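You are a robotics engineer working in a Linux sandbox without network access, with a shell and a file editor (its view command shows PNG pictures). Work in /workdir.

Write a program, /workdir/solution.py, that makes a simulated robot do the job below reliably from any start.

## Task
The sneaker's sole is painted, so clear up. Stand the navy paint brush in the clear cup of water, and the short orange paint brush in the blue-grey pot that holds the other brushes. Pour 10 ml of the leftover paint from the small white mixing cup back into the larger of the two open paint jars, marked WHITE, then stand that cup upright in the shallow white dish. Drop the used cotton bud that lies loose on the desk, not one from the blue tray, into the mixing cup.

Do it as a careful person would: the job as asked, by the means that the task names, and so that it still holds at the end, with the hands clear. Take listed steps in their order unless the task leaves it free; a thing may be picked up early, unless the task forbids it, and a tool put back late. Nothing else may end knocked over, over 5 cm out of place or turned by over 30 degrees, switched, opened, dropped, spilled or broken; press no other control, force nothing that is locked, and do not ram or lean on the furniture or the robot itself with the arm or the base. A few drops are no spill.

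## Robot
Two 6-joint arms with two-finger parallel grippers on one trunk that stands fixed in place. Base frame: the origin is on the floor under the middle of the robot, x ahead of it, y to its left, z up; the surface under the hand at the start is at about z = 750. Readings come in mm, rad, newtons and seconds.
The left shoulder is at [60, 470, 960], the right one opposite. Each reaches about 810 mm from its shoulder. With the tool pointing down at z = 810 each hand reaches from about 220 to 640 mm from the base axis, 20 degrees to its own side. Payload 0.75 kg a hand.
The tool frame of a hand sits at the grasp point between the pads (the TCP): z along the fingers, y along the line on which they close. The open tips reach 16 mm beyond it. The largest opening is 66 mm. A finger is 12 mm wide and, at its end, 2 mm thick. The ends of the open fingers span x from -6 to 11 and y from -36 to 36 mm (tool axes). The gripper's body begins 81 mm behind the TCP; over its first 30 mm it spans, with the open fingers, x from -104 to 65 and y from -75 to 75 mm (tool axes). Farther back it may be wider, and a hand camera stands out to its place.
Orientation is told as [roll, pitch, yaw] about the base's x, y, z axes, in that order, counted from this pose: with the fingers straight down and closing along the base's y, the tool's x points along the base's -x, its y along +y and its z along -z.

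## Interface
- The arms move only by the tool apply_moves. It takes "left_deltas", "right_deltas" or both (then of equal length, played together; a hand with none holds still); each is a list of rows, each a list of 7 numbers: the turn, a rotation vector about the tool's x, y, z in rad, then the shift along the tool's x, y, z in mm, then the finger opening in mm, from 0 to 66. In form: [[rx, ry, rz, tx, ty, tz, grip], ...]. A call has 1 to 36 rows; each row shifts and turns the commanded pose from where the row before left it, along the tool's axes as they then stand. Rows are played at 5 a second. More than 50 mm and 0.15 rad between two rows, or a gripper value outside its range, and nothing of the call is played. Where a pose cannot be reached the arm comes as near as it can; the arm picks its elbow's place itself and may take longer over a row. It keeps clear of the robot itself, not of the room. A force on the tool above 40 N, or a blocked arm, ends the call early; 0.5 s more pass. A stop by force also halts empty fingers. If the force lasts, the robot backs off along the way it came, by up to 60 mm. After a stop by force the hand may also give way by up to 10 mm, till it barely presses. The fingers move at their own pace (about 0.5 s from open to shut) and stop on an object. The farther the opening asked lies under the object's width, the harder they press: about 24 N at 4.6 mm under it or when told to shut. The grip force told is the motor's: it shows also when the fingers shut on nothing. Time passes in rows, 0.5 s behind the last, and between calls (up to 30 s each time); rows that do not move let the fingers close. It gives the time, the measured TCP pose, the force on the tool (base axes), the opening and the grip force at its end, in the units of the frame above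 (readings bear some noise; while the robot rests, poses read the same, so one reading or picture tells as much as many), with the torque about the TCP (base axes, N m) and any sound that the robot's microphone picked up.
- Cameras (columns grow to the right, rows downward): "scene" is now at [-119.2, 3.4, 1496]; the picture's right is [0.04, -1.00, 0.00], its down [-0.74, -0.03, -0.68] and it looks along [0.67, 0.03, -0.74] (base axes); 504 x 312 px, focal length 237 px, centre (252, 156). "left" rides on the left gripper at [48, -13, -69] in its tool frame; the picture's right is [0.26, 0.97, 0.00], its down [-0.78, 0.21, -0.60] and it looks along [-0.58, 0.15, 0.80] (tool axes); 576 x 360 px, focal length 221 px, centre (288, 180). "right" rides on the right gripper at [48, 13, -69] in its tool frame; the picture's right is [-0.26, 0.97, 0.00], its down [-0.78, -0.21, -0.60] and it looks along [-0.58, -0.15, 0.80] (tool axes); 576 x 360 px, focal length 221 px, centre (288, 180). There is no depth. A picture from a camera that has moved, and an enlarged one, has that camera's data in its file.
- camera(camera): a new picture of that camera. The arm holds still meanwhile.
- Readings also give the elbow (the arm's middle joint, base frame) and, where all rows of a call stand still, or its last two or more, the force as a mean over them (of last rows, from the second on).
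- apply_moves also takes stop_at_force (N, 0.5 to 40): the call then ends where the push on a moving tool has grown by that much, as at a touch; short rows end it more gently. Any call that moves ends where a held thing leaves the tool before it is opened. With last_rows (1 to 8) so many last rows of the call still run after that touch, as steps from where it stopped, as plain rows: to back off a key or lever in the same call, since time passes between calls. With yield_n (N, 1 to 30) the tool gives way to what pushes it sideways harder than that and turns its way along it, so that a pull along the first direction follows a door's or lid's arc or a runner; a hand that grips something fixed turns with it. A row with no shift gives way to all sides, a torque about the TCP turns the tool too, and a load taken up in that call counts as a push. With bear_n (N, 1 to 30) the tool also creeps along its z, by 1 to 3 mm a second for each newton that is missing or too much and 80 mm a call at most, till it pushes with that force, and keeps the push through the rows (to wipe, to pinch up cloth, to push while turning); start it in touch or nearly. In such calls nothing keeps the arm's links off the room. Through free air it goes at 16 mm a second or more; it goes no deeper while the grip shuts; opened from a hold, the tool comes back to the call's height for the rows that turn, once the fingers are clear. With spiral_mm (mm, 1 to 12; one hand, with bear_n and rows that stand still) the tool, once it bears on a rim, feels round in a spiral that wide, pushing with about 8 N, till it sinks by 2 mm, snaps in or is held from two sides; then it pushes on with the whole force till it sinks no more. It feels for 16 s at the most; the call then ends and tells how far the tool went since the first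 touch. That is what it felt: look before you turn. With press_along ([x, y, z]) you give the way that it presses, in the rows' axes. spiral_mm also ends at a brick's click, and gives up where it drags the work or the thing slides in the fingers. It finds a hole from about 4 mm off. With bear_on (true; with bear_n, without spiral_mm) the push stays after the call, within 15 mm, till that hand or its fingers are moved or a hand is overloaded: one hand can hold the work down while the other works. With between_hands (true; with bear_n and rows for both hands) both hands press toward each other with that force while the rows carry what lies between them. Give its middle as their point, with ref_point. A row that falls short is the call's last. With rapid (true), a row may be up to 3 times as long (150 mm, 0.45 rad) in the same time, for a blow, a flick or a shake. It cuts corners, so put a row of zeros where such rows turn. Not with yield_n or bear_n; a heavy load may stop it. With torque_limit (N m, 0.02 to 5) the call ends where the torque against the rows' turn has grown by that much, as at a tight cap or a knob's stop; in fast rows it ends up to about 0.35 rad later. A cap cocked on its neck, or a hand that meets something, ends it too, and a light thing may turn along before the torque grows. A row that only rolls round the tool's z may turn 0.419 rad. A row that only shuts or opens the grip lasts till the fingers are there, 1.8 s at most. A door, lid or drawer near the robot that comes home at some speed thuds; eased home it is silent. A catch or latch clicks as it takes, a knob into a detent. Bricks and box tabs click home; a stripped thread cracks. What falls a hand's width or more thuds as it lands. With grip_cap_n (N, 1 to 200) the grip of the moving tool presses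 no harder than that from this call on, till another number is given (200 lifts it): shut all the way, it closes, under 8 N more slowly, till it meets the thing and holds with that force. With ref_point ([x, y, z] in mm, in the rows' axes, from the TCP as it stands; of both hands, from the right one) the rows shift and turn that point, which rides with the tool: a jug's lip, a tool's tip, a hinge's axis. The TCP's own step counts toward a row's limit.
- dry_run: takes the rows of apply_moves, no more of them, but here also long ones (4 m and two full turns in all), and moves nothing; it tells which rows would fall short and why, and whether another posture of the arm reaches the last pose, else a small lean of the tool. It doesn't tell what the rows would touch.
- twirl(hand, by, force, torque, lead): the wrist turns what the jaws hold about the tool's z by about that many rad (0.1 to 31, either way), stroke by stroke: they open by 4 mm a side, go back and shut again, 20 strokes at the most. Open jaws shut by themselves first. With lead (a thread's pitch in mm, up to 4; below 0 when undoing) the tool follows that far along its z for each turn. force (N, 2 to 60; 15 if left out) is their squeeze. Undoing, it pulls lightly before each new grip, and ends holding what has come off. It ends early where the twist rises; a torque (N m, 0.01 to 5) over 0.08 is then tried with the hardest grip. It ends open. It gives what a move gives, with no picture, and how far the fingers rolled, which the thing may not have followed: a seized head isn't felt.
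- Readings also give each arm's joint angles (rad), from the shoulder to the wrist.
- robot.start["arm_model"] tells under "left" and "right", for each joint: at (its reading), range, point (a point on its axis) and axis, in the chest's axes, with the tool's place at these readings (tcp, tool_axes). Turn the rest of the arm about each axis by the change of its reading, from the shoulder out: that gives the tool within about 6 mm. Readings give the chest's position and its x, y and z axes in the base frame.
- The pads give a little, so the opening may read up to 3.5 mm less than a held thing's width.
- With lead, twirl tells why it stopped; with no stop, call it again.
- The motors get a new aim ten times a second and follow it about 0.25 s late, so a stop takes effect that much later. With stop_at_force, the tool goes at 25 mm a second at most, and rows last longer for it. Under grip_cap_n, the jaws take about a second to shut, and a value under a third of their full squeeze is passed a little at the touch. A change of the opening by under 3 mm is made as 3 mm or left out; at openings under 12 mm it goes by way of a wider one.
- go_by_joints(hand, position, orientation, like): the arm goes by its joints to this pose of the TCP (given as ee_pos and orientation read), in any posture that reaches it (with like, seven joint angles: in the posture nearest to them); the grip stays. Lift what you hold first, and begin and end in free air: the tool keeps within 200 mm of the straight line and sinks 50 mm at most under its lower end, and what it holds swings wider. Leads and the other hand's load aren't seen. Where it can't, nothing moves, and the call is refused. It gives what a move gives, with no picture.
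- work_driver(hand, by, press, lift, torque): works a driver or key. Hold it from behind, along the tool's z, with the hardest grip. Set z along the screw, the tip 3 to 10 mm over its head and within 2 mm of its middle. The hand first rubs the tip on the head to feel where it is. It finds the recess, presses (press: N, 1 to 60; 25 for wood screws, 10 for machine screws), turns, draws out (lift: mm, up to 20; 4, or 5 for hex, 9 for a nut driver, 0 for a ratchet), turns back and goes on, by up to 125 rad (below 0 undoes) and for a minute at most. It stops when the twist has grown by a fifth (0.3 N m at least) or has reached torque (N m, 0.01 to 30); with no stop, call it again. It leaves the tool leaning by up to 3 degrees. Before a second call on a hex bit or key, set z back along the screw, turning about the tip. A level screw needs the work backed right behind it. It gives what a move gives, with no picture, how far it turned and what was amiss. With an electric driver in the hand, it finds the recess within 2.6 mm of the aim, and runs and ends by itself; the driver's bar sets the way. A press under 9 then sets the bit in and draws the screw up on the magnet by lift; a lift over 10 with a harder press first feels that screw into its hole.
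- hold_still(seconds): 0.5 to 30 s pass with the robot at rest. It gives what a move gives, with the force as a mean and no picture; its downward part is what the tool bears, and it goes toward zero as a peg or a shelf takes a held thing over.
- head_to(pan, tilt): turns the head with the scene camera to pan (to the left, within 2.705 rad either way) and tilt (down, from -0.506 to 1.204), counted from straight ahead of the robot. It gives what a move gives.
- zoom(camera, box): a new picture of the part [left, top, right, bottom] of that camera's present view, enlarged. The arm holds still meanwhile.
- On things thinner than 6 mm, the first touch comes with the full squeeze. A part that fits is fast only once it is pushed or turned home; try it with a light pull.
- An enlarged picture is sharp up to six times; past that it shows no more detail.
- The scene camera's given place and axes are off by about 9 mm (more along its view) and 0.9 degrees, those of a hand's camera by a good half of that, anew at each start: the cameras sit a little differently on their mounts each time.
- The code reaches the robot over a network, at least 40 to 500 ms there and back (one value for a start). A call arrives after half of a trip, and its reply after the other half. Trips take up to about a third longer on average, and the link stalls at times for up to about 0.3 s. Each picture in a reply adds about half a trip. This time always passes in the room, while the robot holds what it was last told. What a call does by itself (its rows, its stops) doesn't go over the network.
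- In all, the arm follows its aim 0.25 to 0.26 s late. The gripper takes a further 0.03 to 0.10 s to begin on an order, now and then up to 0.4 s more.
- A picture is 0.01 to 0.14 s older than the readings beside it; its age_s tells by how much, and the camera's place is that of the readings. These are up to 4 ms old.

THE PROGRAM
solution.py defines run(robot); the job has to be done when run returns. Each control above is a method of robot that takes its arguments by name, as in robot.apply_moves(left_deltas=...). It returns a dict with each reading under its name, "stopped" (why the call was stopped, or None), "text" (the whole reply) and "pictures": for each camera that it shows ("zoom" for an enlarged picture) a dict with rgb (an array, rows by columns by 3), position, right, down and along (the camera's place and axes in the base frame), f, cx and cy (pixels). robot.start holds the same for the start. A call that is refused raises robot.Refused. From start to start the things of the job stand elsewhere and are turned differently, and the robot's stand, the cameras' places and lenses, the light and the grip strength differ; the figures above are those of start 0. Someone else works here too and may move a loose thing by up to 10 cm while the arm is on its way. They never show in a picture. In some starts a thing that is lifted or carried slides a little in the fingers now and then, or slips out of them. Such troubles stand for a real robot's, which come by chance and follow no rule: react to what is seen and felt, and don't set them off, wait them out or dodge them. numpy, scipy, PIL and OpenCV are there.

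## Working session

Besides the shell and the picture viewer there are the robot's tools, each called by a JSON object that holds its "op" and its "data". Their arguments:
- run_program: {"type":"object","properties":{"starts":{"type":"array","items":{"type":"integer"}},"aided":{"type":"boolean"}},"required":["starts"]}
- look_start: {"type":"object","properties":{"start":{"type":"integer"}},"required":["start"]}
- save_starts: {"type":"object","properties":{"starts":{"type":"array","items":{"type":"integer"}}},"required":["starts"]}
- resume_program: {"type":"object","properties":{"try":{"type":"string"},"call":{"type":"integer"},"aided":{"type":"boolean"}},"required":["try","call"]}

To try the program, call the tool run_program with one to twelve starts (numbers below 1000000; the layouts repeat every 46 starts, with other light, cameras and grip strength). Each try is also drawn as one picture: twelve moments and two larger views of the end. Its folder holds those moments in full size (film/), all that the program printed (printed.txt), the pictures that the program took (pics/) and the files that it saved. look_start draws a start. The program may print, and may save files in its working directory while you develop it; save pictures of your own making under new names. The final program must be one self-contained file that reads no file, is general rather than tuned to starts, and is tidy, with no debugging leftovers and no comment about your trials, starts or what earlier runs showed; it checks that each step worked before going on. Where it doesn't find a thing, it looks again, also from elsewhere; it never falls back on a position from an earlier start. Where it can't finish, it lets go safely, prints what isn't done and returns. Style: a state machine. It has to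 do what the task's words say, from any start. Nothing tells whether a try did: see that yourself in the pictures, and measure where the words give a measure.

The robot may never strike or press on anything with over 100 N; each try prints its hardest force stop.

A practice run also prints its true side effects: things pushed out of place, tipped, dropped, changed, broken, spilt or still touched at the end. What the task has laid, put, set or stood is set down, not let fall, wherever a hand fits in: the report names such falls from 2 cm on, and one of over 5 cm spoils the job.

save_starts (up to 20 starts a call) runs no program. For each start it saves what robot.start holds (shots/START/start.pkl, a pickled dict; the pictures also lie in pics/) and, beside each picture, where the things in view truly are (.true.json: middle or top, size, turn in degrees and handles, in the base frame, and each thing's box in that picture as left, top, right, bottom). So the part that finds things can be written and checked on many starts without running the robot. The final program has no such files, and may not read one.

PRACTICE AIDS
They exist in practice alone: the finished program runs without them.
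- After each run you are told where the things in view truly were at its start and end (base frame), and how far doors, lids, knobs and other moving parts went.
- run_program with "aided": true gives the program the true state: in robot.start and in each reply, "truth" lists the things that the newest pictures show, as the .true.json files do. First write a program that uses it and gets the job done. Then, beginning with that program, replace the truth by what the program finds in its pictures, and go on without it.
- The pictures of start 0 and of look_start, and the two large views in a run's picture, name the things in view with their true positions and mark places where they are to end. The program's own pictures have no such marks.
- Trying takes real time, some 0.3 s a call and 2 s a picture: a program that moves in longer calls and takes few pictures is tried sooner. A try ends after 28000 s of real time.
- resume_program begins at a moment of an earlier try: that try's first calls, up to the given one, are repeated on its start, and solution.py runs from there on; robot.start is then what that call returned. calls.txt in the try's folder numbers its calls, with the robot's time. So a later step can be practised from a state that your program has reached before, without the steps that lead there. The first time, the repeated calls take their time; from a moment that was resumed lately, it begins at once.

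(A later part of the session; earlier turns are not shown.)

```bash
cd /workdir && sed -n '/^CHANNEL = /,/def desk_colour/p' src/c_vision.py; cat src/d_survey.py; wc src/*.py
```

```text
CHANNEL = {  # weights of those logarithms under which a shaft or rim stands out, or a disc is dark
    "white": (0.33, 0.34, 0.33), "water": (0.6, 0.4, 0), "slate": (0.2, 0.4, 0.4), "yellow": (0, 0, 1),
    "red": (0, 0.5, 0.5), "green": (1, 0, 0), "navy": (-0.5, -0.5, 0), "orange": (0.5, 0, -1),
    "warm": (1, 0, -1),
}
CONTRAST = {"white": 0.035, "water": 0.05}  # what counts as a clear edge; for the others 0.15


# ---------------------------------------------------------------------------- pictures

class View:
    """A picture with its camera's pose (right, down, along) and a mask of what is not hidden."""

    def __init__(self, picture):
        self.rgb = np.asarray(picture["rgb"])
        self.f, self.centre = picture["f"], np.array([picture["cx"], picture["cy"]], float)
        self.pose = frame(np.column_stack([picture[k] for k in ("right", "down", "along")]), picture["position"])
        self.log = np.log(self.rgb.astype(np.float32) + 10)
        self.clear = np.ones(self.rgb.shape[:2], np.uint8)

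    def posed(self, pose):
        """The same picture with the camera's pose given in another frame."""
        other = copy.copy(self)
        other.pose = pose
        return other

    def project(self, points):
        """Pixel and depth of points in the base frame."""
        local = (np.asarray(points, float) - self.pose[:3, 3]) @ self.pose[:3, :3]
        depth = np.maximum(local[..., 2], 1.0)
        return self.centre + self.f * local[..., :2] / depth[..., None], depth

    def rays(self, pixels):
        flat = (np.asarray(pixels, float) - self.centre) / self.f
        return np.concatenate([flat, np.ones_like(flat[..., :1])], -1) @ self.pose[:3, :3].T

    def hide(self, points, margin):
        """Masks the convex body with these corners."""
        pixels, depth = self.project(points)
        hull = cv2.convexHull(np.clip(pixels[depth > 1], -2e4, 2e4).astype(np.int32))
        if hull is not None:
            cv2.fillConvexPoly(self.clear, hull, 0)
            cv2.polylines(self.clear, [hull], True, 0, int(2 * margin * self.f / depth.max()) + 1)

    def sees(self, points):
        pixels, depth = self.project(points)
        return (sample(self.clear, pixels, order=0, mode="constant") > 0) & (depth > 1)

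    def channel(self, colour):
        return self.log @ np.float32(CHANNEL[colour])

    def flatten(self, image, grid):
        """The picture as it lies on a grid's plane, and where it is known."""
        to_camera = np.linalg.inv(self.pose) @ grid.to_base
        lens = np.array([[self.f, 0, self.centre[0] - 0.5], [0, self.f, self.centre[1] - 0.5], [0, 0, 1]])
        warp, flags = lens @ to_camera[:3], cv2.INTER_LINEAR | cv2.WARP_INVERSE_MAP
        flat = cv2.warpPerspective(image, warp, grid.size, flags=flags, borderMode=cv2.BORDER_REPLICATE)
        known = cv2.warpPerspective(self.clear, warp, grid.size, flags=cv2.WARP_INVERSE_MAP) > 0
        columns, rows = np.arange(grid.size[0]), np.arange(grid.size[1])[:, None]
        return flat, known & (warp[2, 0] * columns + warp[2, 1] * rows + warp[2, 2] > 1)

    def desk_colour(self, area):
# ---------------------------------------------------------------------------- self-calibration

def camera_mount(hand):
    """Where a hand's camera should sit in the tool frame."""
    side = SIDE[hand]
    right, along = unit(np.array([0.2563 * side, 0.9666, 0])), unit(np.array([-0.5769, 0.1529 * side, 0.8024]))
    return frame(np.column_stack([right, np.cross(along, right), along]), [47.8, -12.6 * side, -69.0])


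def finger_corners(opening, side):
    """Corners of a convex body round the end of one finger, in the tool frame."""
    inner = opening / 2
    return np.array([[x * half, side * (inner + y * thick), z]
                     for z, half, thick in ((16, 7, 2), (-20, 18, 22), (-55, 24, 45)) for x in (-1, 1) for y in (0, 1)])


@dataclass
class Shot:
    """What the pictures from one posture of an arm, or from the head, showed."""
    hand: str
    told: np.ndarray     # the arm's joint readings, or the head camera's given pose
    slots: np.ndarray    # the unknowns that the camera's pose depends on
    traces: list         # of (slots of a thing's state, Trace)


class Survey:
    """Least-squares estimate of the joints' and cameras' errors and of where the things are."""

    def __init__(self):
        self.x, self.guess, self.sigma = np.zeros(0), np.zeros(0), np.zeros(0)
        self.shots, self.marks, self.tips = [], {}, {}
        self.head = self.unknowns([0.6 * DEG] * 3 + [6, 6, 8])
        self.joints = {hand: self.unknowns([3 * DEG] * 6) for hand in SIDE}
        self.mounts = {hand: self.unknowns([0.35 * DEG] * 3 + [3.5, 3.5, 7]) for hand in SIDE}
        self.latest = {hand: self.unknowns([1e-6] * 6) for hand in SIDE}

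    def fork(self):
        """A copy on which to try further shots."""
        other = copy.copy(self)
        other.x, other.shots, other.latest = self.x.copy(), list(self.shots), dict(self.latest)
        return other

    def unknowns(self, sigmas, guess=0.0):
        values = guess + np.zeros(len(sigmas))
        self.x, self.guess, self.sigma = np.r_[self.x, values], np.r_[self.guess, values], np.r_[self.sigma, sigmas]
        return np.arange(len(self.x) - len(sigmas), len(self.x))

    def mark(self, thing, state):
        """Enters a thing at a new place; what was seen of it at its old place stays valid."""
        self.marks[thing] = self.unknowns([30, 30, 0.3 if isinstance(thing, Stick) else 1e-6], state)

    def state(self, thing):
        return self.x[self.marks[thing]]

    def spot(self, thing, height=0.0):
        return np.r_[self.state(thing)[:2], DESK + height]

    def around(self, thing, view):
        """A picture posed in a thing's own frame."""
        return view.posed(np.linalg.inv(lying_at(self.state(thing))) @ view.pose)

    def offsets(self, hand):
        """True joint angles less their readings, as near the posture of the last picture."""
        return self.x[self.joints[hand]] + self.x[self.latest[hand]]

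    def mount(self, hand):
        error = self.x[self.mounts[hand]]
        return camera_mount(hand) @ frame(rot(error[:3]), error[3:])

    def new_shot(self, hand, told):
        if hand in SIDE:
            self.latest[hand] = self.unknowns(POSTURE_SIGMA)
            slots = np.r_[self.joints[hand], self.latest[hand], self.mounts[hand]]
        else:
            slots = self.head
        self.shots.append(Shot(hand, told, slots, []))
        return self.shots[-1]

    def camera(self, shot):
        """A shot's camera pose, and the twist (turn, shift) that each of its unknowns causes."""
        values = self.x[shot.slots]
        if shot.hand in SIDE:
            tool, axes, points = chain(shot.hand, shot.told + values[:6] + values[6:12])
            pose, twists = tool @ self.mount(shot.hand), [np.hstack([axes, np.cross(points, axes)])] * 2
        else:
            pose, twists = shot.told @ frame(rot(values[:3]), values[3:]), []
        return pose, np.vstack([*twists, own_twists(pose)])

    def equations(self):
        """Yields slots, Jacobian, residuals and their covariance for each observation."""
        for shot in self.shots:
            pose, twists = self.camera(shot)
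            for slots, seen in shot.traces:
                lying = lying_at(self.x[slots])
                points = place(lying, seen.points)
                errors, pull, depth = line_errors(pose, points, seen.normals, seen.offsets)
                jacobian = np.column_stack([-np.hstack([np.cross(points, pull), pull]) @ twists.T, pull[:, :2],
                                            np.cross(points - lying[:3, 3], pull)[:, 2]])
                shared = np.column_stack([np.ones(len(errors)), seen.normals]) * np.hypot(0.25 / depth, 0.5e-3)[:, None]
                yield (np.r_[shot.slots, slots], jacobian, errors,
                       np.diag(seen.sigmas ** 2 + errors ** 2 / 4) + shared @ shared.T)
        for hand, seen in self.tips.items():
            pose = self.mount(hand)
            errors, pull, _ = line_errors(pose, seen.points, seen.normals, seen.offsets)
            jacobian = -np.hstack([np.cross(seen.points, pull), pull]) @ own_twists(pose).T
            yield self.mounts[hand], jacobian, errors, np.diag(seen.sigmas ** 2 + errors ** 2 / 4)

    def solve(self, rounds=3):
        for _ in range(rounds):
            matrix, slope = np.diag(self.sigma ** -2), (self.x - self.guess) / self.sigma ** 2
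            for slots, jacobian, errors, covariance in self.equations():
                weighted = np.linalg.solve(covariance, jacobian).T
                matrix[np.ix_(slots, slots)] += weighted @ jacobian
                slope[slots] += weighted @ errors
            scale = self.sigma
            self.x = self.x - scale * np.linalg.solve(matrix * np.outer(scale, scale), slope * scale)

    def take_tips(self, hand, views):
        """Measures the open fingertips, the only part that stays dark in all of these pictures."""
        brightest = np.max([view.rgb for view in views], (0, 3)).astype(np.float32)
        view = views[0].posed(camera_mount(hand))
        corners, offsets = np.array([[TIP[0], -TIP[1], TIP[2]], TIP]), []
        for corner in corners:
            expected, ahead = view.project([corner, corner + UP])[0]
            pixels = expected + np.stack(np.meshgrid(*[np.arange(-36, 36, 0.25)] * 2), -1)
            values = sample(brightest, pixels)
            dark, bright = np.percentile(values, [3, 70])
            parts = label(values < 0.75 * dark + 0.25 * bright)[0]
            finger = binary_dilation(parts == np.bincount(parts[parts > 0]).argmax(), iterations=8)
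            inside = pixels[finger & (values < 0.55 * dark + 0.45 * bright)]
            offsets.extend((inside[np.argmax(inside @ (ahead - expected))] - view.centre) / view.f)
        self.tips[hand] = Trace(np.repeat(corners, 2, 0), np.tile(np.eye(2), (2, 1)), np.array(offsets),
                                np.full(4, 1.0 / view.f), 1.0, 1.0, 0.0)

    def align(self, shot, view, span):
        """Turns the posture of a shot about the TCP, by up to `span`, till the things' edges fit."""
        outlines = [(lying_at(self.state(thing)), *thing.outline()[:2]) for thing in self.landmarks()]
        points = np.vstack([place(pose, own) for pose, own, _ in outlines])
        ahead = np.vstack([place(pose, own + 0.2 * np.cross(UP, across)) for pose, own, across in outlines])
        pixels, depth = view.project(points)
        near = (np.abs(pixels - view.centre) < view.centre + span * view.f * 2).all(1) & (depth > 30) & (depth < 650)
        if near.sum() < 20:
            return
        points, tangents = points[near], (view.project(ahead[near])[0] - pixels[near]) @ [1, 1j]
        wanted = -np.conj(tangents / np.abs(tangents)) ** 2
        field = edge_field(view.log.min(2), 0.06) * view.clear
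        tool = view.pose @ np.linalg.inv(self.mount(shot.hand))

        def fit(changes, image):
            """Scores rows of turn and shift, both scaled to about a pixel."""
            axes = rot(changes[:, :3] / 300 @ tool[:3, :3].T)
            moved = (points - tool[:3, 3] - changes[:, None, 3:]) @ axes + tool[:3, 3]
            votes = sample(image, view.project(moved)[0], mode="constant") * wanted
            return votes.real.sum(1) - 3 * (changes[:, :3] ** 2).sum(1) / (300 * span) ** 2 \
                - (changes[:, 3:] ** 2).sum(1) * (0.5 / (100 * span)) ** 2

        reach = np.arange(-int(300 * span / 4), int(300 * span / 4) + 1) * 4.0
        trials = np.column_stack(combinations(reach, reach, reach[len(reach) // 2 % 2::2], 0, 0, 0))
        change = best_climb(fit, trials, [blurred(field, blur) for blur in (2, 2, 1)], (3, 1.5, 0.7), 9)[1]
        better = shifted(turned(tool, tool[:3, :3] @ change[:3] / 300, tool[:3, 3]), change[3:])
        self.x[shot.slots[6:12]] = inverse(shot.hand, better) - shot.told - self.x[shot.slots[:6]]

    def landmarks(self):
        return [thing for thing in self.marks if thing is not BUD]

    def absorb(self, shot, views, things, reach=4.0, target=None):
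        """Traces these things, where they are near and seen from above, and refits; tells how well each showed.

        The `target` is sought farther off, and gets a new place if it has been nudged.
        """
        for reach in (reach, 2.5):
            pose, best = self.camera(shot)[0], {}
            for view, thing in itertools.product(views, [thing for thing in self.marks if thing in (*things, target)]):
                view.pose, sight = pose, pose[:3, 3] - self.spot(thing, thing.level)
                if thing is target or np.linalg.norm(sight) < min(3 * view.f, sight[2] / np.sin(22 * DEG)):
                    seen = trace(view, thing, lying_at(self.state(thing)), reach * (2 if thing is target else 1))
                    if thing not in best or seen.quality * seen.shown > best[thing].quality * best[thing].shown:
                        best[thing] = seen
            if target and best[target].clear and best[target].shift > 6:
                self.mark(target, self.state(target))
            shot.traces = [(self.marks[thing], seen) for thing, seen in best.items() if seen.clear]
            self.solve()
        for view in views:
            view.pose = self.camera(shot)[0]
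        return best


POSTURE_SIGMA = DEG * np.array([0.15, 0.25, 0.25, 0.25, 0.25, 0.25])
TIP = np.array([8.3, 33.3, 16.0])


def own_twists(pose):
    """Twists of turns about, then shifts along, a pose's own axes."""
    axes = pose[:3, :3].T
    return np.block([[axes, np.cross(pose[:3, 3], axes)], [np.zeros((3, 3)), axes]])


def line_errors(camera, points, normals, offsets):
    """How far points project from their lines in the picture, the gradient of that, and their depth."""
    local = (points - camera[:3, 3]) @ camera[:3, :3]
    across = (normals * local[:, :2]).sum(1) / local[:, 2]
    pull = np.column_stack([normals, -across]) / local[:, 2:]
    return across - offsets, pull @ camera[:3, :3].T, local[:, 2]


   156    733   5369 src/a_geom.py
   118    625   5663 src/b_arm.py
   420   2842  21221 src/c_vision.py
   205   1279  10951 src/d_survey.py
   393   2467  20789 src/e_rig.py
   199   1551  11515 src/f_plan.py
   103    902   6928 src/g_gauge.py
   537   2544  24257 src/h_job.py
  2131  12943 106693 total
```

```bash
cd /workdir && cat src/e_rig.py
```

```text
# ---------------------------------------------------------------------------- seeing and moving among the things

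PARKED = {hand: frame(tool_axes(0), [300, 470 * side, 1050]) for hand, side in SIDE.items()}
NO_LOAD = np.zeros((0, 4))
PLATFORM_EDGE = 182.0   # of the slab that the arms stand on; it overhangs the desk
PLATFORM = np.array([[PLATFORM_EDGE - 1e5, 0, 1e5, 0, 832]])   # as a huge cylinder


def hand_balls(hand, opening):
    """Balls (x, y, z, radius) that cover a gripper in its tool frame; the first four are the fingers' ends."""
    half, side = opening / 2, SIDE[hand]
    fingers = [(2, way * (half + y), z, r) for y, z, r in ((1, 11, 6), (3, 0, 8), (7, -17, 13), (12, -40, 19),
                                                           (14, -65, 22)) for way in (1, -1)]
    rail = [(x, y, -92, 15) for x in (-12, 12) for y in (-61, -41, 41, 61)]
    body = [(0, 15, -103, 30), (0, -15, -103, 30), (50, -13 * side, -75, 15), (38, -13 * side, -100, 20),
            (-86, 0, -116, 34), (-50, 0, -118, 27), (0, 0, -135, 42), (0, 0, -170, 38)]
    return np.array(fingers + rail + body, float)


def rod(start, end, radius):
    """A row of balls."""
    points = np.linspace(start, end, int(np.linalg.norm(np.subtract(end, start)) / 14) + 2)
    return np.column_stack([points, np.full(len(points), radius)])


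ANY_BRUSHES = np.vstack([rod(30 * way + 100 * UP, 72 * way + 170 * UP, 12) for way in heading(COMPASS[::2])])


def body(thing, pose):
    """Balls that cover a stick or the mixing cup."""
    if isinstance(thing, Stick):
        return rod(*place(pose, thing.axis([-thing.length / 2, thing.length / 2])), 4)
    return rod(*place(pose, [22 * UP, 30 * UP]), thing.girth)


def hull(thing):
    """Corners of a convex body round a thing, in its own frame."""
    if isinstance(thing, Stick):
        return thing.axis([-thing.length / 2, thing.length / 2]).repeat(2, 0) + np.outer([1, -1, 1, -1], [0, thing.thick / 2, 0])
    return np.vstack([thing.girth * heading(COMPASS) + thing.height * UP, 0.8 * thing.girth * heading(COMPASS)])


def clutter_columns(view):
    """Upright cylinders (x, y, radius, foot, top) wherever the picture allows for something that stands."""
    tint = cv2.GaussianBlur(view.log, (0, 0), 1.5) - view.desk_colour(WORK_AREA)
    cloth = tint[..., 2] - tint[..., 1] > 0.35
    solid = ((np.ptp(tint, axis=2) > 0.3) | (tint.max(2) < -0.85)) & ~cloth
    solid = cv2.morphologyEx(solid.astype(np.uint8), cv2.MORPH_CLOSE, np.ones((3, 3)))
    solid = cv2.morphologyEx(solid, cv2.MORPH_OPEN, cv2.getStructuringElement(cv2.MORPH_ELLIPSE, (15, 15)))
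    heights = np.arange(8, 110, 10)
    grids = [Grid([492, 0], DESK + height, (253, 640), 12) for height in heights]
    filled = np.array([view.flatten(solid, grid)[0] > 0 for grid in grids])
    counts = np.maximum(np.cumprod(filled, 0).sum(0), (np.cumprod(filled[2:], 0).sum(0) + 2) * filled[2] * filled[3])
    rows, columns = np.nonzero(counts)
    return np.column_stack([grids[0].point(rows, columns)[:, :2], np.full((len(rows), 2), [8, DESK]),
                            DESK + heights[counts[rows, columns] - 1] + 2])


def unseen_columns():
    """The same over the back of the desk, where white things would go unnoticed, and taller beyond the picture."""
    x, y = combinations(np.arange(200.0, 881, 40), np.arange(-840, 841, 40))
    beyond = (x > 780) | (np.abs(y) > 670)
    return np.column_stack([x, y, np.full((len(x), 2), [28, DESK]), DESK + np.where(beyond, 240, 105)])[beyond | (x > 520)]


class Rig:
    """The robot, with what it knows of its own errors and of the desk."""

    def __init__(self, robot):
        self.robot = robot
        self.arms = {hand: Arm(robot, hand) for hand in SIDE}
        self.survey = Survey()
        self.clutter, self.unseen = np.zeros((0, 5)), unseen_columns()
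        self.standing = {POT: ANY_BRUSHES}   # vessel: balls round what stands in it, from its foot
        self.held = {}                       # hand: a thing and its pose in the tool frame
        self.shunned = []                    # tool poses at which something went wrong
        self.wide = None

    # -------- where things are

    def tool(self, hand):
        return forward(hand, self.arms[hand].q + self.survey.offsets(hand))

    def joints(self, hand, pose):
        """The readings at which the tool truly has this pose."""
        return inverse(hand, pose) - self.survey.offsets(hand)

    def load(self, hand):
        return body(*self.held[hand]) if hand in self.held else NO_LOAD

    def holds_cup(self, hand):
        return hand in self.held and self.held[hand][0] is CUP

    def obstacles(self, ignore=()):
        """Upright cylinders round everything on the desk."""
        parts = [PLATFORM, self.clutter, self.unseen]
        for thing in self.survey.marks:
            if thing in ignore:
                continue
            spot = self.survey.spot(thing)
            if isinstance(thing, Round):
                parts.append([[*spot[:2], thing.girth, DESK, DESK + thing.height]])
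                balls = self.standing.get(thing, NO_LOAD) + np.r_[spot, 0]
            else:
                balls = body(thing, lying_at(self.survey.state(thing)))
            parts.append(np.column_stack([balls[:, [0, 1, 3]], balls[:, 2] - balls[:, 3], balls[:, 2] + balls[:, 3]]))
        return np.vstack(parts)

    def balls(self, hand, q, opening):
        """Balls round the hand and the forearm at these readings."""
        tool, _, points = chain(hand, q + self.survey.offsets(hand))
        own = hand_balls(hand, opening)
        forearm = np.column_stack([np.linspace(points[3], points[2], 5), np.full(5, 42)])
        return tool, np.vstack([np.column_stack([place(tool, own[:, :3]), own[:, 3]]), forearm])

    def clearance(self, hand, q, obstacles, opening=None, load=NO_LOAD):
        """Least distance of the arm and its load from the obstacles and, but for the fingers, from the desk."""
        tool, balls = self.balls(hand, q, self.arms[hand].grip if opening is None else opening)
        above_desk = (balls[10:, 2] - balls[10:, 3]).min() - DESK
        balls = np.vstack([balls, np.column_stack([place(tool, load[:, :3]), load[:, 3]])])
        return min(above_desk, distance_to(balls, obstacles))

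    def crowding(self, hand, path, obstacles, opening, load=NO_LOAD):
        """A cost for how near the arm comes to the obstacles; infinite if too near."""
        least = np.inf
        for q in path:
            least = min(least, self.clearance(hand, q, obstacles, opening, load))
            if least < 3:
                return np.inf
        return 5 * max(0, 1 - least / 28) ** 2

    def easiest(self, hand, costs, poses, surcharge):
        """Cost and index of the best of some options, each a row of tool poses; (inf, None) if none will do.

        To an option's own cost come those for nearing the joints' ends or a shunned pose, for a
        stretched elbow, at which friction reads as a large force, and `surcharge(index, joints)`.
        """
        paths = self.joints(hand, poses)
        room = joint_room(paths).min(1)
        costs = costs + 2 * np.clip(1 - room / 0.35, 0, 1) ** 2 + 20 * np.clip(0.95 - paths[..., 2].min(1), 0, 1) ** 2
        for pose in self.shunned:
            apart = np.linalg.norm(poses[..., :3, :] - pose[:3], axis=-2) @ [1.5, 1.5, 1.5, 1 / 100]
            costs += 5 * np.clip(1 - apart.min(1) / 2, 0, 1)
        costs[(room < 0.02) | (np.abs(np.diff(paths, axis=1)).max((1, 2), initial=0) > 1.5)] = np.inf
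        best, patience = (np.inf, None), 200
        for index in np.argsort(costs):
            if costs[index] >= best[0] or patience == 0:
                break
            total = costs[index] + surcharge(index, paths[index])
            patience -= best[1] is not None
            if total < best[0]:
                best = (total, index)
        return best

    # -------- moving

    def straight(self, hand, start, end):
        distance, angle = gap(start, end)
        shares = np.linspace(0, 1, int(max(distance / 15, angle / 0.08)) + 2)
        return [self.joints(hand, pose) for pose in between(start, end, shares)]

    def leg(self, hand, start, end, level):
        """The joint path between two poses: straight for the tool if that is kept `level` or does not turn."""
        if level or gap(start, end)[1] < 0.01:
            return np.array(self.straight(hand, start, end))
        first, last = self.joints(hand, start), self.joints(hand, end)
        return np.linspace(first, last, int(np.abs(last - first).max() / 0.07) + 2)

    def raised(self, hand, pose, height):
        """The pose lifted to that height, and drawn toward the shoulder as far as the reach demands."""
        inward = unit((shoulder(hand) - pose[:3, 3]) * [1, 1, 0])
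        for back in range(0, 240, 15):
            lifted = shifted(pose, UP * max(height - pose[2, 3], 0) + inward * back)
            if self.joints(hand, lifted)[2] > JOINT_LOW[2]:
                return lifted
        return pose

    def detours(self, start, goal, level):
        """A spread of poses round the way from start to goal; `level` ones are only turned about the vertical."""
        chance = np.random.default_rng(len(self.shunned))
        for pose in between(start, goal, chance.random(150)):
            turn = chance.normal(size=3) * (1.5 * UP if level else 0.5)
            yield frame(rot(turn) @ pose[:3, :3], pose[:3, 3] + 70 * (chance.normal(size=3) + UP))

    def route(self, hand, goal, level=False):
        """A short joint path to the goal that keeps well clear of everything, by A* over a few stops."""
        start, obstacles, load = self.tool(hand), self.obstacles(), self.load(hand)

        def room(q):
            tool = forward(hand, q + self.survey.offsets(hand))
            lowest = min([place(tool, TIP * [0, 0, 1])[2], *(place(tool, load[:, :3])[:, 2] - load[:, 3])])
            return min(self.clearance(hand, q, obstacles, load=load), lowest - DESK), tool[:3, 3]

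        ends = [room(self.joints(hand, pose)) for pose in (start, goal)]
        least = min(0.0, *(joint_room(self.joints(hand, pose)) for pose in (start, goal))) - 0.05

        def toll(path):
            """What a path costs for being tight; near a tight end it may be as tight as that end."""
            if joint_room(path).min() < least or np.abs(np.diff(path, axis=0)).max() > 0.45:
                return np.inf
            worst = 0.0
            for free, spot in map(room, path):
                wanted = min(30, *(there - 3 + 0.15 * np.linalg.norm(spot - end) for there, end in ends))
                worst = max(worst, (wanted - free) / max(wanted, 12))
                if worst > 0.7:
                    return np.inf
            return 8 * worst

        stops = [start, goal] + [self.raised(hand, pose, height) for pose in (start, goal)
                                 for height in (850, 900, 960, 1030, 1120) if height > pose[2, 3] + 15]
        stops += itertools.islice((pose for pose in self.detours(start, goal, level) if joint_room(
            self.joints(hand, pose)) > 0.05 and room(self.joints(hand, pose))[0] > 30), 40)
        joints = self.joints(hand, np.array(stops))
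        apart = np.linalg.norm(joints[:, None] - joints, axis=2) + 0.15
        queue, ways = [(0.0, 0.0, 0, 0, True)], {}
        while queue and 1 not in ways:
            estimate, cost, stop, before, checked = heapq.heappop(queue)
            if stop in ways or cost == np.inf:
                continue
            path = self.leg(hand, stops[before], stops[stop], level)
            if checked:
                ways[stop] = [*ways.get(before, []), *path]
                for other in range(len(stops)):
                    further = cost + apart[stop, other]
                    heapq.heappush(queue, (further + apart[other, 1], further, other, stop, False))
            else:
                extra = toll(path)
                heapq.heappush(queue, (estimate + extra, cost + extra, stop, before, True))
        if 1 not in ways:
            self.shunned.append(goal)
            raise Trouble(f"no clear way for the {hand} arm")
        return ways[1]

    def travel(self, hand, goal, within=None):
        """Moves round what is in the way, with the other arm parked and a held cup kept upright."""
        self.park(next(other for other in SIDE if other != hand))
        self.drive(hand, goal, within)

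    def drive(self, hand, goal, within=None):
        arm, level = self.arms[hand], self.holds_cup(hand)
        path = self.route(hand, goal, level)
        arm.follow(paced(hand, path, 16 if level else 32))
        if within:
            arm.settle(path[-1], within)

    def slide(self, hand, goal, step=12, within=None):
        """Moves in a straight line."""
        arm, path = self.arms[hand], self.straight(hand, self.tool(hand), goal)
        arm.follow(paced(hand, path, step))
        if within:
            arm.settle(path[-1], within)

    def is_parked(self, hand):
        return gap(self.arms[hand].pose, PARKED[hand])[0] < 60

    def park(self, hand):
        if self.is_parked(hand):
            return
        goal = forward(hand, inverse(hand, PARKED[hand]) + self.survey.offsets(hand))
        if self.holds_cup(hand):
            self.drive(hand, frame(self.held[hand][1][:3, :3].T, goal[:3, 3]))
        else:
            self.drive(hand, goal)
            self.arms[hand].go_afresh(PARKED[hand])

    # -------- looking

    def enlarged(self, camera, view, points, most=6.0):
        """A new picture of the part of `view` that holds these points."""
        pixels, size = view.project(points)[0], np.array(view.rgb.shape[1::-1], float)
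        half = size / 2 * np.clip((np.ptp(pixels, axis=0) / size).max(), 1 / most, 1)
        middle = np.clip((pixels.min(0) + pixels.max(0)) / 2, half, size - half)
        box = np.round(np.r_[middle - half, middle + half], 1).tolist()
        return View(self.robot.zoom(camera=camera, box=box)["pictures"]["zoom"])

    def head_view(self, area, height=60):
        """The head's picture of an area up to that height, pieced together from enlarged ones."""
        wide = self.wide
        pixels, size = wide.project(area.corners(height))[0], np.array(wide.rgb.shape[1::-1])
        low, high = np.maximum(pixels.min(0), 0), np.minimum(pixels.max(0), size)
        tile = size / np.clip(round(900 / wide.f), 3, 5)
        counts = np.ceil((high - low) / tile - 0.1).clip(1).astype(int)
        origin = np.clip((low + high - counts * tile) / 2, 0, np.maximum(size - counts * tile, 0)).round()
        tiles = [[self.robot.zoom(camera="scene", box=np.r_[origin + tile * [i, j], origin + tile * [i + 1, j + 1]]
                                  .round(1).tolist())["pictures"]["zoom"] for i in range(counts[0])]
                 for j in range(counts[1])]
        view = View({**tiles[0][0], "rgb": np.vstack([np.hstack([tile["rgb"] for tile in row]) for row in tiles])})
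        shot = self.survey.new_shot("head", view.pose)
        view.pose = self.survey.camera(shot)[0]
        for hand, arm in self.arms.items():
            for *middle, radius in self.balls(hand, arm.q, arm.grip)[1]:
                pixel, depth = view.project(middle)
                cv2.circle(view.clear, pixel.clip(-2e4, 2e4).astype(int).tolist(), int(view.f * (radius + 7) / depth), 0, -1)
        return shot, view

    def hiding(self, hand, q, points):
        """The share of these points that the arm hides from the head."""
        balls, eye = self.balls(hand, q, 0)[1], self.wide.pose[:3, 3]
        return (np.linalg.norm(np.cross(unit(points - eye)[:, None], balls[:, :3] - eye), axis=2) < balls[:, 3] + 7).any(1).mean()

    def picture(self, hand):
        """The arm's readings at rest and the picture of its camera."""
        self.arms[hand].rest()
        return self.arms[hand].q, View(self.robot.camera(camera=hand)["pictures"][hand])

    def mask_fingers(self, hand, view, opening):
        own = view.posed(self.survey.mount(hand))
        for side in (1, -1):
            own.hide(finger_corners(opening, side), 1.5)

    def mask_things(self, view):
        """Masks the opaque vessels and what stands in them, whose edges can pass for a stick."""
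        for thing in self.survey.marks:
            if isinstance(thing, Round) and thing is not GLASS:
                view.hide(self.survey.spot(thing) + np.vstack([hull(thing), self.standing.get(thing, NO_LOAD)[:, :3]]), 4)
        return view

    def look(self, hand, target=None, detail=None, most=3.0):
        """Looks with a hand's camera, also closer at the points `detail`; a `target` in view has to show clearly."""
        q, view = self.picture(hand)
        shot = self.survey.new_shot(hand, q)
        view.pose = self.survey.camera(shot)[0]
        views = [view] if detail is None else [view, self.enlarged(hand, view, detail, most)]
        for view in views:
            self.mask_fingers(hand, view, self.arms[hand].width)
            if hand in self.held:
                thing, hold = self.held[hand]
                view.posed(self.survey.mount(hand)).hide(place(hold, hull(thing)), 2)
        seen = self.survey.absorb(shot, views, self.survey.landmarks(), 7.0, target)
        if target and seen[target].missing:
            raise Trouble(f"the {target.name} does not show where it was")
        return views

    def close_up(self, hand, vessel, most=3.0):
        """Looks at a vessel; gives the whole picture and an enlarged one."""
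        return self.look(hand, vessel, self.survey.spot(vessel) + hull(vessel) * [1.3, 1.3, 1.1], most)

    def viewpoint(self, hand, spot, turn, tilt, distance):
        """A free pose from which the camera has this spot just above the fingertips, as near as can be
        to the one asked for; `turn` counts from the arm's own direction."""
        turns, tilts, extras = combinations(np.arange(-120, 121, 15) * DEG, np.arange(-30, 46, 5) * DEG, range(0, 200, 15))
        sight = unit(np.array([-0.28, 0.075 * SIDE[hand], 1.0]))
        poses = frame(tool_axes(bearing(spot - shoulder(hand)) + turns, tilts), spot,
                      camera_mount(hand)[:3, 3] + np.outer(distance + extras, sight))
        obstacles, load = self.obstacles(), self.load(hand)
        costs = np.abs(turns - turn) + 2 * np.abs(tilts - tilt) + extras / 60
        index = self.easiest(hand, costs, poses[:, None],
                             lambda _, path: 4 * self.crowding(hand, path, obstacles, OPEN, load))[1]
        if index is None:
            raise Trouble(f"the {hand} arm has no view of {spot.round()}")
        return poses[index]

    def calibrate(self, hand, spot):
        """Finds an arm's errors from pictures of the things round this spot."""
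        pictures = []
        for views in (((0, 0, 300), (70, -15, 290), (0, -30, 280), (-70, -10, 290)), ((35, 10, 360), (-35, -20, 360))):
            for turn, tilt, distance in views:
                self.travel(hand, self.viewpoint(hand, spot, turn * DEG, tilt * DEG, distance))
                pictures.append(self.picture(hand))
            self.survey.take_tips(hand, [view for _, view in pictures])
            self.survey.solve()
            for _, view in pictures:
                self.mask_fingers(hand, view, OPEN)
            for first in range(len(pictures)):
                trial, matches = self.survey.fork(), []
                for count, (q, view) in enumerate(pictures[first:] + pictures[:first]):
                    shot = trial.new_shot(hand, q)
                    view.pose = trial.camera(shot)[0]
                    trial.align(shot, view, (9, 4, 2.5)[min(count, 2)] * DEG)
                    matches += [seen.clear for seen in trial.absorb(shot, [view], trial.landmarks()).values()
                                if seen.shown > 0.5]
                if sum(matches) >= max(9, 0.7 * len(matches)):
                    self.survey = trial
                    return
        raise Trouble(f"the {hand} camera's pictures do not fit the head's")


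def outside(cylinders, middle, radius):
    return cylinders[np.linalg.norm(cylinders[:, :2] - middle[:2], axis=1) > radius]


def distance_to(balls, cylinders):
    low, high = (balls[:, :2] - balls[:, 3:]).min(0) - 50, (balls[:, :2] + balls[:, 3:]).max(0) + 50
    near = cylinders[((cylinders[:, :2] + cylinders[:, 2:3] > low) & (cylinders[:, :2] - cylinders[:, 2:3] < high)).all(1)]
    if not len(near):
        return 50.0
    x, y, z, radius = balls.T[:, :, None]
    beside = np.hypot(x - near[:, 0], y - near[:, 1]) - near[:, 2]
    above = np.maximum(z - near[:, 4], near[:, 3] - z)
    outside = np.hypot(np.maximum(beside, 0), np.maximum(above, 0)) + np.minimum(np.maximum(beside, above), 0)
    return min(50.0, (outside - radius).min())
```

```bash
cd /workdir && cat src/f_plan.py src/g_gauge.py
```

```text
# ---------------------------------------------------------------------------- planning

@dataclass(frozen=True)
class Chore:
    """A thing and the vessel that it goes into."""
    words: str
    thing: object
    vessel: Round
    ends: tuple = (1,)     # the end of a stick that may go down: 1 its head, -1 its tail
    grips: tuple = ()      # from that end to where the fingers take it, the best first
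    hover: float = 0.0     # from that end to the vessel's floor as they let go
    lean: float = 0.0


CHORES = [
    Chore("stand the navy brush in the cup of water", NAVY, GLASS, (1,), (135,), 4, 24 * DEG),
    Chore("stand the orange brush in the brush pot", ORANGE, POT, (-1,), (113,), 7, 16 * DEG),
    Chore("pour 10 ml of paint back and stand the mixing cup in the dish", CUP, DISH),
    Chore("drop the cotton bud into the mixing cup", BUD, CUP_IN_DISH, (1, -1), (47, 58), 20, 20 * DEG),
]
AJAR = 24.0        # the opening round a stick
APPROACH = 45.0    # the height above a grasp from which the thing gets a last look
READY = 35 * DEG   # a tilt of the cup at which no paint runs out


@dataclass
class Grasp:
    hand: str
    tool: np.ndarray    # where the fingers close, in the frame of the lying thing
    hold: np.ndarray    # the thing's pose in the tool frame from then on
    end: int
    opening: float


def stick_grasps(chore, grips):
    """Costs, tool poses, holds, lower ends and openings of the grasps with the fingertips on the desk.

    The fingers point to the stick's lower end or, turned `about`, away from it.  As they close they
    turn it by `skew`, though tilted ones may then ride up on it; `bank` tips the hand sideways.
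    """
    skews = np.arange(-70, 71, 10) if chore.thing is BUD else np.array([-15, 0, 15])
    end, grip, about, tilt, skew, bank = combinations(
        chore.ends, grips, (0, 180), np.r_[-30:41:10, 45, 50], skews, (-10, 0, 10))
    costs = np.abs(np.abs(tilt) - 15) / 40 + (skew / 35) ** 2 + (bank / 5) ** 2 + about / 360 \
        + (np.abs(tilt) > 10) * np.maximum(np.abs(skew) - 15, 0) / 1.5 + 3 * (tilt > 45) + (np.abs(grip - grips[0]) / 6).clip(0, 2)
    yaw, tilt, skew, bank = (180 * (end < 0) + about) * DEG, tilt * DEG, skew * DEG, bank * DEG
    spot = np.outer(end * (chore.thing.length / 2 - grip), AHEAD)
    toe = np.outer(1.4 + 6.9 * np.sign(tilt), AHEAD) + TIP[2] * UP
    tools = frame(rot_z(yaw + skew) @ rot(np.outer(bank, AHEAD)) @ tool_axes(0, tilt), spot, toe)
    return costs, tools, np.linalg.inv(frame(tool_axes(yaw, tilt), spot, toe)), end, AJAR + 10 * np.abs(np.tan(skew))


def cup_grasps():
    """The same for the cup, taken on both sides of its rim; in a hold its x is where the fingers point."""
    tilt, yaw, end, opening = combinations(np.array([28, 36, 44, 52]) * DEG, COMPASS, [1], [OPEN])
    return (((tilt / DEG - 32) / 20) ** 2, frame(tool_axes(yaw, tilt), CUP.height * UP),
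            np.linalg.inv(frame(tool_axes(0, tilt), CUP.height * UP)), end, opening)


def leaning(thing, end, foot, azimuth, lean, roll=0.0):
    """The pose(s) of a stick that stands on one end at `foot`, its top toward `azimuth`."""
    return frame(rot_z(azimuth) @ rot_y(lean) @ rot_z(roll) @ rot_y(end * np.pi / 2), foot,
                 thing.axis(end * thing.length / 2))


def tipped(vessel, spot, yaw, tilt, back=0.0):
    """The pose(s) of the cup with its lip just over a vessel, or `back` from it, tilted toward `yaw`."""
    above = np.clip(25 * np.tan(np.clip(85 * DEG - tilt, 0, 1.4)) + 8, 12, 56)
    lip = spot + np.multiply.outer(vessel.height + above, UP) - (3 + back) * heading(yaw)
    return frame(rot_z(yaw) @ rot_y(tilt), lip, [CUP.radius, 0, CUP.height])


def upright(cup):
    """The pose(s) of a tilted cup when set upright about its rim."""
    return frame(rot_z(bearing(cup[..., :3, 1]) - np.pi / 2), cup[..., :3, 3] + CUP.height * cup[..., :3, 2], CUP.height * UP)


class Planner:
    """Chooses grasps and the poses in which to deliver a thing; each choice comes with its cost."""

    def __init__(self, rig):
        self.rig = rig
        self.reserved = NO_LOAD   # balls where an arm will have to be for the bud

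    def reserve(self, chore):
        grasp = min((self.grasp(hand, chore, False, False) for hand in SIDE), key=lambda plan: plan[0])[1]
        if grasp:
            tool = lying_at(self.rig.survey.state(chore.thing)) @ grasp.tool
            self.reserved = np.vstack([self.rig.balls(grasp.hand, self.rig.joints(grasp.hand, shifted(tool, up * UP)), OPEN)[1]
                                       for up in (0, APPROACH)])

    def grasp(self, hand, chore, whole, pouring):
        """The easiest grasp; for the `whole` chore if so told, else just to pick the thing up."""
        rig, thing, onward = self.rig, chore.thing, {}
        if isinstance(thing, Stick):
            grips = chore.grips if whole or thing is BUD else thing.length * np.array([0.5, 0.3, 0.7])
            costs, tools, holds, ends, openings = stick_grasps(chore, grips)
        else:
            costs, tools, holds, ends, openings = cup_grasps()
        poses, obstacles = lying_at(rig.survey.state(thing)) @ tools, rig.obstacles([thing])

        def surcharge(index, path):
            cost = max(rig.crowding(hand, path[:1], obstacles, openings[index]),
                       rig.crowding(hand, path[1:], obstacles, OPEN))
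            key = tuple(ends[index] * holds[index, :3, 0].round(2) + 0.0)
            if whole and cost < np.inf and key not in onward:
                if isinstance(thing, Stick):
                    onward[key] = self.insertion(hand, chore, holds[index], ends[index])[0]
                else:
                    onward[key] = self.setting(hand, holds[index])[0] + (pouring and self.pour(hand, holds[index])[0])
            return cost + onward.get(key, 0)

        cost, index = rig.easiest(hand, costs, np.stack([poses, shifted(poses, APPROACH * UP)], 1), surcharge)
        return cost, None if index is None else Grasp(hand, tools[index], holds[index], ends[index], openings[index])

    def insertion(self, hand, chore, hold, end):
        """Tool poses with a stick's lower end just over the vessel, and just over its floor."""
        rig, vessel = self.rig, chore.vessel
        (floor, narrow), (rim, wide) = vessel.bore[0], vessel.bore[-1]
        spot, others = rig.survey.spot(vessel), rig.standing.get(vessel, NO_LOAD)
        azimuth, lean, aside = combinations(COMPASS, chore.lean + np.array([-12, -6, 0, 6]) * DEG,
                                            (0, -20, 20) if len(others) else (0,))
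        slope = np.tan(lean)[:, None]
        rising = heading(azimuth) * slope + UP
        foot = floor * UP + aside[:, None] * heading(azimuth + np.pi / 2) \
            - heading(azimuth) * (slope * (rim - floor) - wide + narrow) / 2
        shaft = foot + np.linspace(0, 1.5 * (rim - floor), 16)[:, None, None] * rising
        free = (vessel.inner_radius(shaft[:11, :, 2]) - np.linalg.norm(shaft[:11, :, :2], axis=2)).min(0)
        for *middle, radius in others:
            free = np.minimum(free, np.linalg.norm(shaft - middle, axis=2).min(0) - radius)
        costs = np.where(free > 6, np.abs(lean - chore.lean) / (15 * DEG) + 3 * np.clip(1 - free / 14, 0, 1), np.inf)
        if chore.thing is NAVY:   # its long handle is not to hang over later work
            handle = spot + np.array([45, 85])[:, None, None] * heading(azimuth) + np.array([110, 170])[:, None, None] * UP
            for thing in {POT, CUP, JAR, BUD} & set(rig.survey.marks):
                costs += 6 * np.clip(1 - np.linalg.norm((rig.survey.spot(thing) - handle[1])[:, :2], axis=1) / 200, 0, 1) ** 2
            apart = np.linalg.norm(handle[:, :, None] - self.reserved[:, :3], axis=3) - self.reserved[:, 3]
            costs += 10 * np.clip(1 - apart.min((0, 2), initial=50) / 50, 0, 1.2) ** 2
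        way, roll = combinations(np.flatnonzero(costs < np.inf), COMPASS)
        low = leaning(chore.thing, end, spot + (foot + chore.hover * rising)[way], azimuth[way], lean[way], roll) \
            @ np.linalg.inv(hold)
        poses = np.stack([shifted(low, (rim + 25 - floor - chore.hover) * rising[way]), low], 1)
        obstacles, opening = rig.obstacles([chore.thing]), spot + vessel.outline()[0]

        lower_part = place(hold, chore.thing.axis(end * (chore.thing.length / 2 - np.linspace(0, 0.8 * chore.grips[0], 8))))

        def surcharge(index, path):
            watched = np.vstack([opening[::4], place(poses[index, 0], lower_part)])
            return rig.crowding(hand, path[::-1], obstacles, AJAR + 8) + 6 * rig.hiding(hand, path[0], watched)

        cost, index = rig.easiest(hand, costs[way] + 1.5 * (1 + low[:, 2, 2]), poses, surcharge)
        return cost, None if index is None else poses[index]

    def facing(self, hand, hold, vessel, working):
        """How the cup gets to a vessel most easily: the direction, and the pose from which it has a last look.

        `working` holds the cup's poses at the vessel, each for all directions.
        """
        rig, spot = self.rig, self.rig.survey.spot(vessel)
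        around, others = rig.obstacles([CUP, DISH] if vessel is DISH else [CUP]), rig.obstacles([CUP, vessel])
        way, higher = combinations(range(len(COMPASS)), (0.0, 30.0, 60.0))
        ready = tipped(vessel, spot + np.outer(higher, UP), COMPASS[way], READY, 42 + vessel.radius + 1.2 * higher[:, None])
        cups = np.stack([upright(ready), ready, *(poses[way] for poses in working)], 1)

        def surcharge(_, path):
            return max(rig.crowding(hand, path, around, 52), rig.crowding(hand, path, others, 52, body(CUP, hold)))

        tools = cups @ np.linalg.inv(hold)
        far = np.linalg.norm(rig.joints(hand, tools[:, 0]) - rig.arms[hand].q, axis=1) * (hand in rig.held)
        cost, index = rig.easiest(hand, higher / 40 + far / 4, tools, surcharge)
        return cost, None if index is None else (COMPASS[way[index]], ready[index])

    def pour(self, hand, hold):
        spot = self.rig.survey.spot(JAR)
        return self.facing(hand, hold, JAR, [tipped(JAR, spot, COMPASS, tilt) for tilt in (READY, 60 * DEG, 82 * DEG)])

    def setting(self, hand, hold):
        spot = self.rig.survey.spot(DISH)
        return self.facing(hand, hold, DISH, [frame(rot_z(COMPASS), spot + up * UP) for up in (50, DISH.bore[0][0])])

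    def laying(self, grasp, chore, hold):
        """Where on the desk to lay a thing down, handy for the arm that is nearer to its vessel."""
        rig, thing, hand = self.rig, chore.thing, grasp.hand
        goal = rig.survey.spot(chore.vessel)
        base = min(map(shoulder, SIDE), key=lambda point: np.linalg.norm(point - goal))
        states = np.column_stack(combinations(np.arange(290, 450, 30), np.arange(-350, 351, 35), COMPASS))
        lying = lying_at(states)
        outward = (lying[:, :3, 3] - base) * [1, 1, 0]
        costs = 3 * (1 - grasp.end * (unit(outward) * lying[:, :3, 0]).sum(1)) * isinstance(thing, Stick) \
            + np.abs(np.linalg.norm(outward, axis=1) - 470) / 50
        obstacles, low = rig.obstacles([thing]), lying @ np.linalg.inv(hold)

        def surcharge(index, path):
            room = distance_to(body(thing, lying[index]), obstacles)
            return np.inf if room < 15 else (50 - room) / 8 + rig.crowding(hand, path, obstacles, grasp.opening)

        cost, index = rig.easiest(hand, costs, np.stack([shifted(low, APPROACH * UP), low], 1), surcharge)
        return cost, None if index is None else states[index]


# ---------------------------------------------------------------------------- close measurements

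def contour(thing, eye):
    """Points on the edges that a stick or the cup shows to an eye, and the edges' directions; all in its own frame."""
    if isinstance(thing, Stick):
        along = np.linspace(thing.tail + 1, thing.neck - 1, 50)
        across = unit(np.cross(AHEAD, eye - thing.axis(0)))
        side, ends = across * thing.widths(along)[:, None] / 2, thing.axis([thing.tail, thing.neck]).repeat(6, 0)
        return (np.vstack([thing.axis(along) + side, thing.axis(along) - side, ends]),
                np.repeat([AHEAD, across], [2 * len(along), len(ends)], 0))
    foot, taper = 21.1, 0.13
    graze = np.arccos((foot + taper * eye[2]) / np.hypot(*eye[:2]))
    circle, near = heading(np.arange(48) * np.pi / 24), heading(bearing(eye) + np.linspace(-0.9, 0.9, 24) * graze)
    sides = np.repeat(heading(bearing(eye) + np.array([graze, -graze])), 16, 0)
    heights = np.tile(np.linspace(3, 42, 16), 2)[:, None]
    return (np.vstack([thing.bore[-1][1] * circle + thing.height * UP, thing.girth * circle + thing.height * UP,
                       foot * near, (foot + taper * heights) * sides + heights * UP]),
            np.vstack([np.cross(UP, np.vstack([circle, circle, near])), taper * sides + UP]))


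def fit_hold(views, thing, hold):
    """How clearly pictures that are posed in the tool frame show a held thing, and at which pose."""
    contours = [contour(thing, place(np.linalg.inv(hold), view.pose[:3, 3])) for view in views]
    contours = [place(hold, np.stack([own, own + 0.2 * tangents])) for own, tangents in contours]
    scale, spread = np.r_[[1.5 * DEG] * 3, 1, 1, 1], np.array([2, 4, 2, 5, 2, 5])

    def evidence(changes, fields):
        """The votes of the edges and their weights, which are less where an edge points at the camera."""
        axes, votes, weights = rot(changes[:, :3] * scale[:3]).transpose(0, 2, 1), [], []
        for view, points, field in zip(views, contours, fields):
            (pixels, ahead), (depth, _) = view.project(points[:, None] @ axes + changes[:, None, 3:])
            seen = sample(view.clear, pixels, order=0, mode="constant") * (depth > 15)
            votes.append(edge_votes(field, pixels, ahead))
            weights.append(seen * np.minimum(1, np.linalg.norm(ahead - pixels, axis=-1) * depth / view.f / 0.17))
        return np.hstack(votes), np.hstack(weights)

    def score(changes, fields):
        votes, weights = evidence(changes, fields)
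        surprise = np.log1p((changes / spread) ** 2) @ [3, 1, 3, 1, 3, 1]
        return ((votes - 0.15) * weights).mean(1) - 0.012 * surprise

    edges = [edge_field(view.log, 0.06) * view.clear for view in views]
    fields = [[blurred(field, blur) for field in edges] for blur in (3, 2, 1)]
    trials = np.column_stack(combinations(0, np.arange(-24, 25, 2), 0, np.arange(-12, 13, 3), 0, np.arange(-12, 13, 3)))
    change = best_climb(score, trials * 1.0, fields, (1.0, 0.5, 0.15), 3)[1]
    votes, weights = evidence(change[None], fields[-1])
    return (votes * weights).sum() / (weights.sum() + 3), frame(rot(change[:3] * scale[:3]), change[3:]) @ hold


def leaning_sticks(view, desk, vessel, thing, end):
    """How clearly a picture that is posed in a vessel's frame shows sticks of this kind which lean in it
    with that end down, and the balls round each; best first."""
    (floor, narrow), (rim, wide) = vessel.bore[0], vessel.bore[-1]
    top, across, share = combinations(np.arange(0, 360, 3) * DEG, np.arange(-80, 81, 8) * DEG, (1.0, 0.6))
    feet = (floor + 2) * UP - (share * (narrow - 3))[:, None] * heading(top + across)
    ways = unit(rim * UP + (wide - thing.level) * heading(top) - feet)
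    along = np.linspace(thing.tail, thing.neck, 30)
    points = feet[:, None] + (thing.length / 2 - end * along)[:, None] * ways[:, None]
    pixels, depth = view.project(points)
    scale, ahead = view.f / depth, view.project(points + ways[:, None])[0] - pixels + 1e-9
    image = cv2.GaussianBlur(view.channel(thing.colour), (0, 0), thing.thick / 8 * np.median(scale))
    side = unit(ahead)[..., ::-1] * [1, -1] * ((thing.widths(along) / 2 + 2) * scale)[..., None]
    ridge = sample(image, pixels) - np.maximum(sample(image, pixels + side), sample(image, pixels - side))
    votes = np.tanh(ridge.clip(0) / CONTRAST.get(thing.colour, 0.15))
    votes *= HAS_COLOUR[thing.colour](*(sample(view.log[..., k], pixels) - desk[k] for k in range(3)))
    seen = view.sees(points) & (points[..., 2] > 0.55 * rim) & through_opening(view, points, rim * UP, wide - 2)
    weights = seen * np.linalg.norm(ahead, axis=-1) / scale
    scores, found = (votes * weights).sum(1) / (weights.sum(1) + 2) - 0.15 * (1 - share), []
    for index in np.argsort(-scores)[:300]:
        if all(np.linalg.norm(pixels[index, 15] - pixels[other, 15]) > 9 * scale[index, 15] for other in found):
            found.append(index)
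    return [(scores[index], rod(feet[index], feet[index] + thing.length * ways[index], 5)) for index in found[:3]]


def through_opening(view, points, middle, radius):
    """Whether the camera sees these points above a round opening, or through it."""
    sight = view.pose[:3, 3] - points
    at_rim = points + sight * (middle[2] - points[..., 2:]) / sight[..., 2:]
    return (points[..., 2] > middle[2]) | (np.linalg.norm(at_rim - middle, axis=-1) < radius)


def paint_height(views, vessel):
    """The height at which the paint meets a vessel's wall, from pictures that are posed in the vessel's frame."""
    (rim, wide), around = vessel.bore[-1], heading(np.arange(120) * 3 * DEG)
    heights, scores = np.arange(vessel.bore[0][0] - 8, rim - 3, 0.1), 0
    weights = [1.01 - unit(view.pose[:3, 3] - rim * UP)[2] ** 2 for view in views]   # from above, heights look alike
    for view, weight in zip(views, weights):
        gray = cv2.GaussianBlur(view.log.mean(2), (0, 0), 0.7)

        def brighter_inside(points):
            inner, outer = (sample(gray, view.project(points + way * around)[0]) for way in (-0.2, 0.2))
            return np.tanh((inner - outer) / 0.04) * view.sees(points)

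        x, y, less = combinations(np.arange(-2, 2.1, 0.2), np.arange(-2, 2.1, 0.2), (0.1, 0.35))
        middles = np.column_stack([x, y, np.full(len(x), rim)])
        middle = middles[brighter_inside(middles[:, None] + (wide - less)[:, None, None] * around).sum(1).argmin()]
        radii = vessel.inner_radius(heights) + np.array([[-0.3], [0], [0.3]])
        points = middle + np.outer(heights - rim, UP)[:, None] + radii[..., None, None] * around
        scores += weight * (brighter_inside(points) * through_opening(view, points, middle, wide - 0.7)).mean(2).max(0)
    scores = gaussian_filter1d(scores / sum(weights), 1.5)
    if scores.max() < 0.08:
        raise Trouble(f"the paint's edge in the {vessel.name} does not show")
    return heights[scores.argmax()]
```

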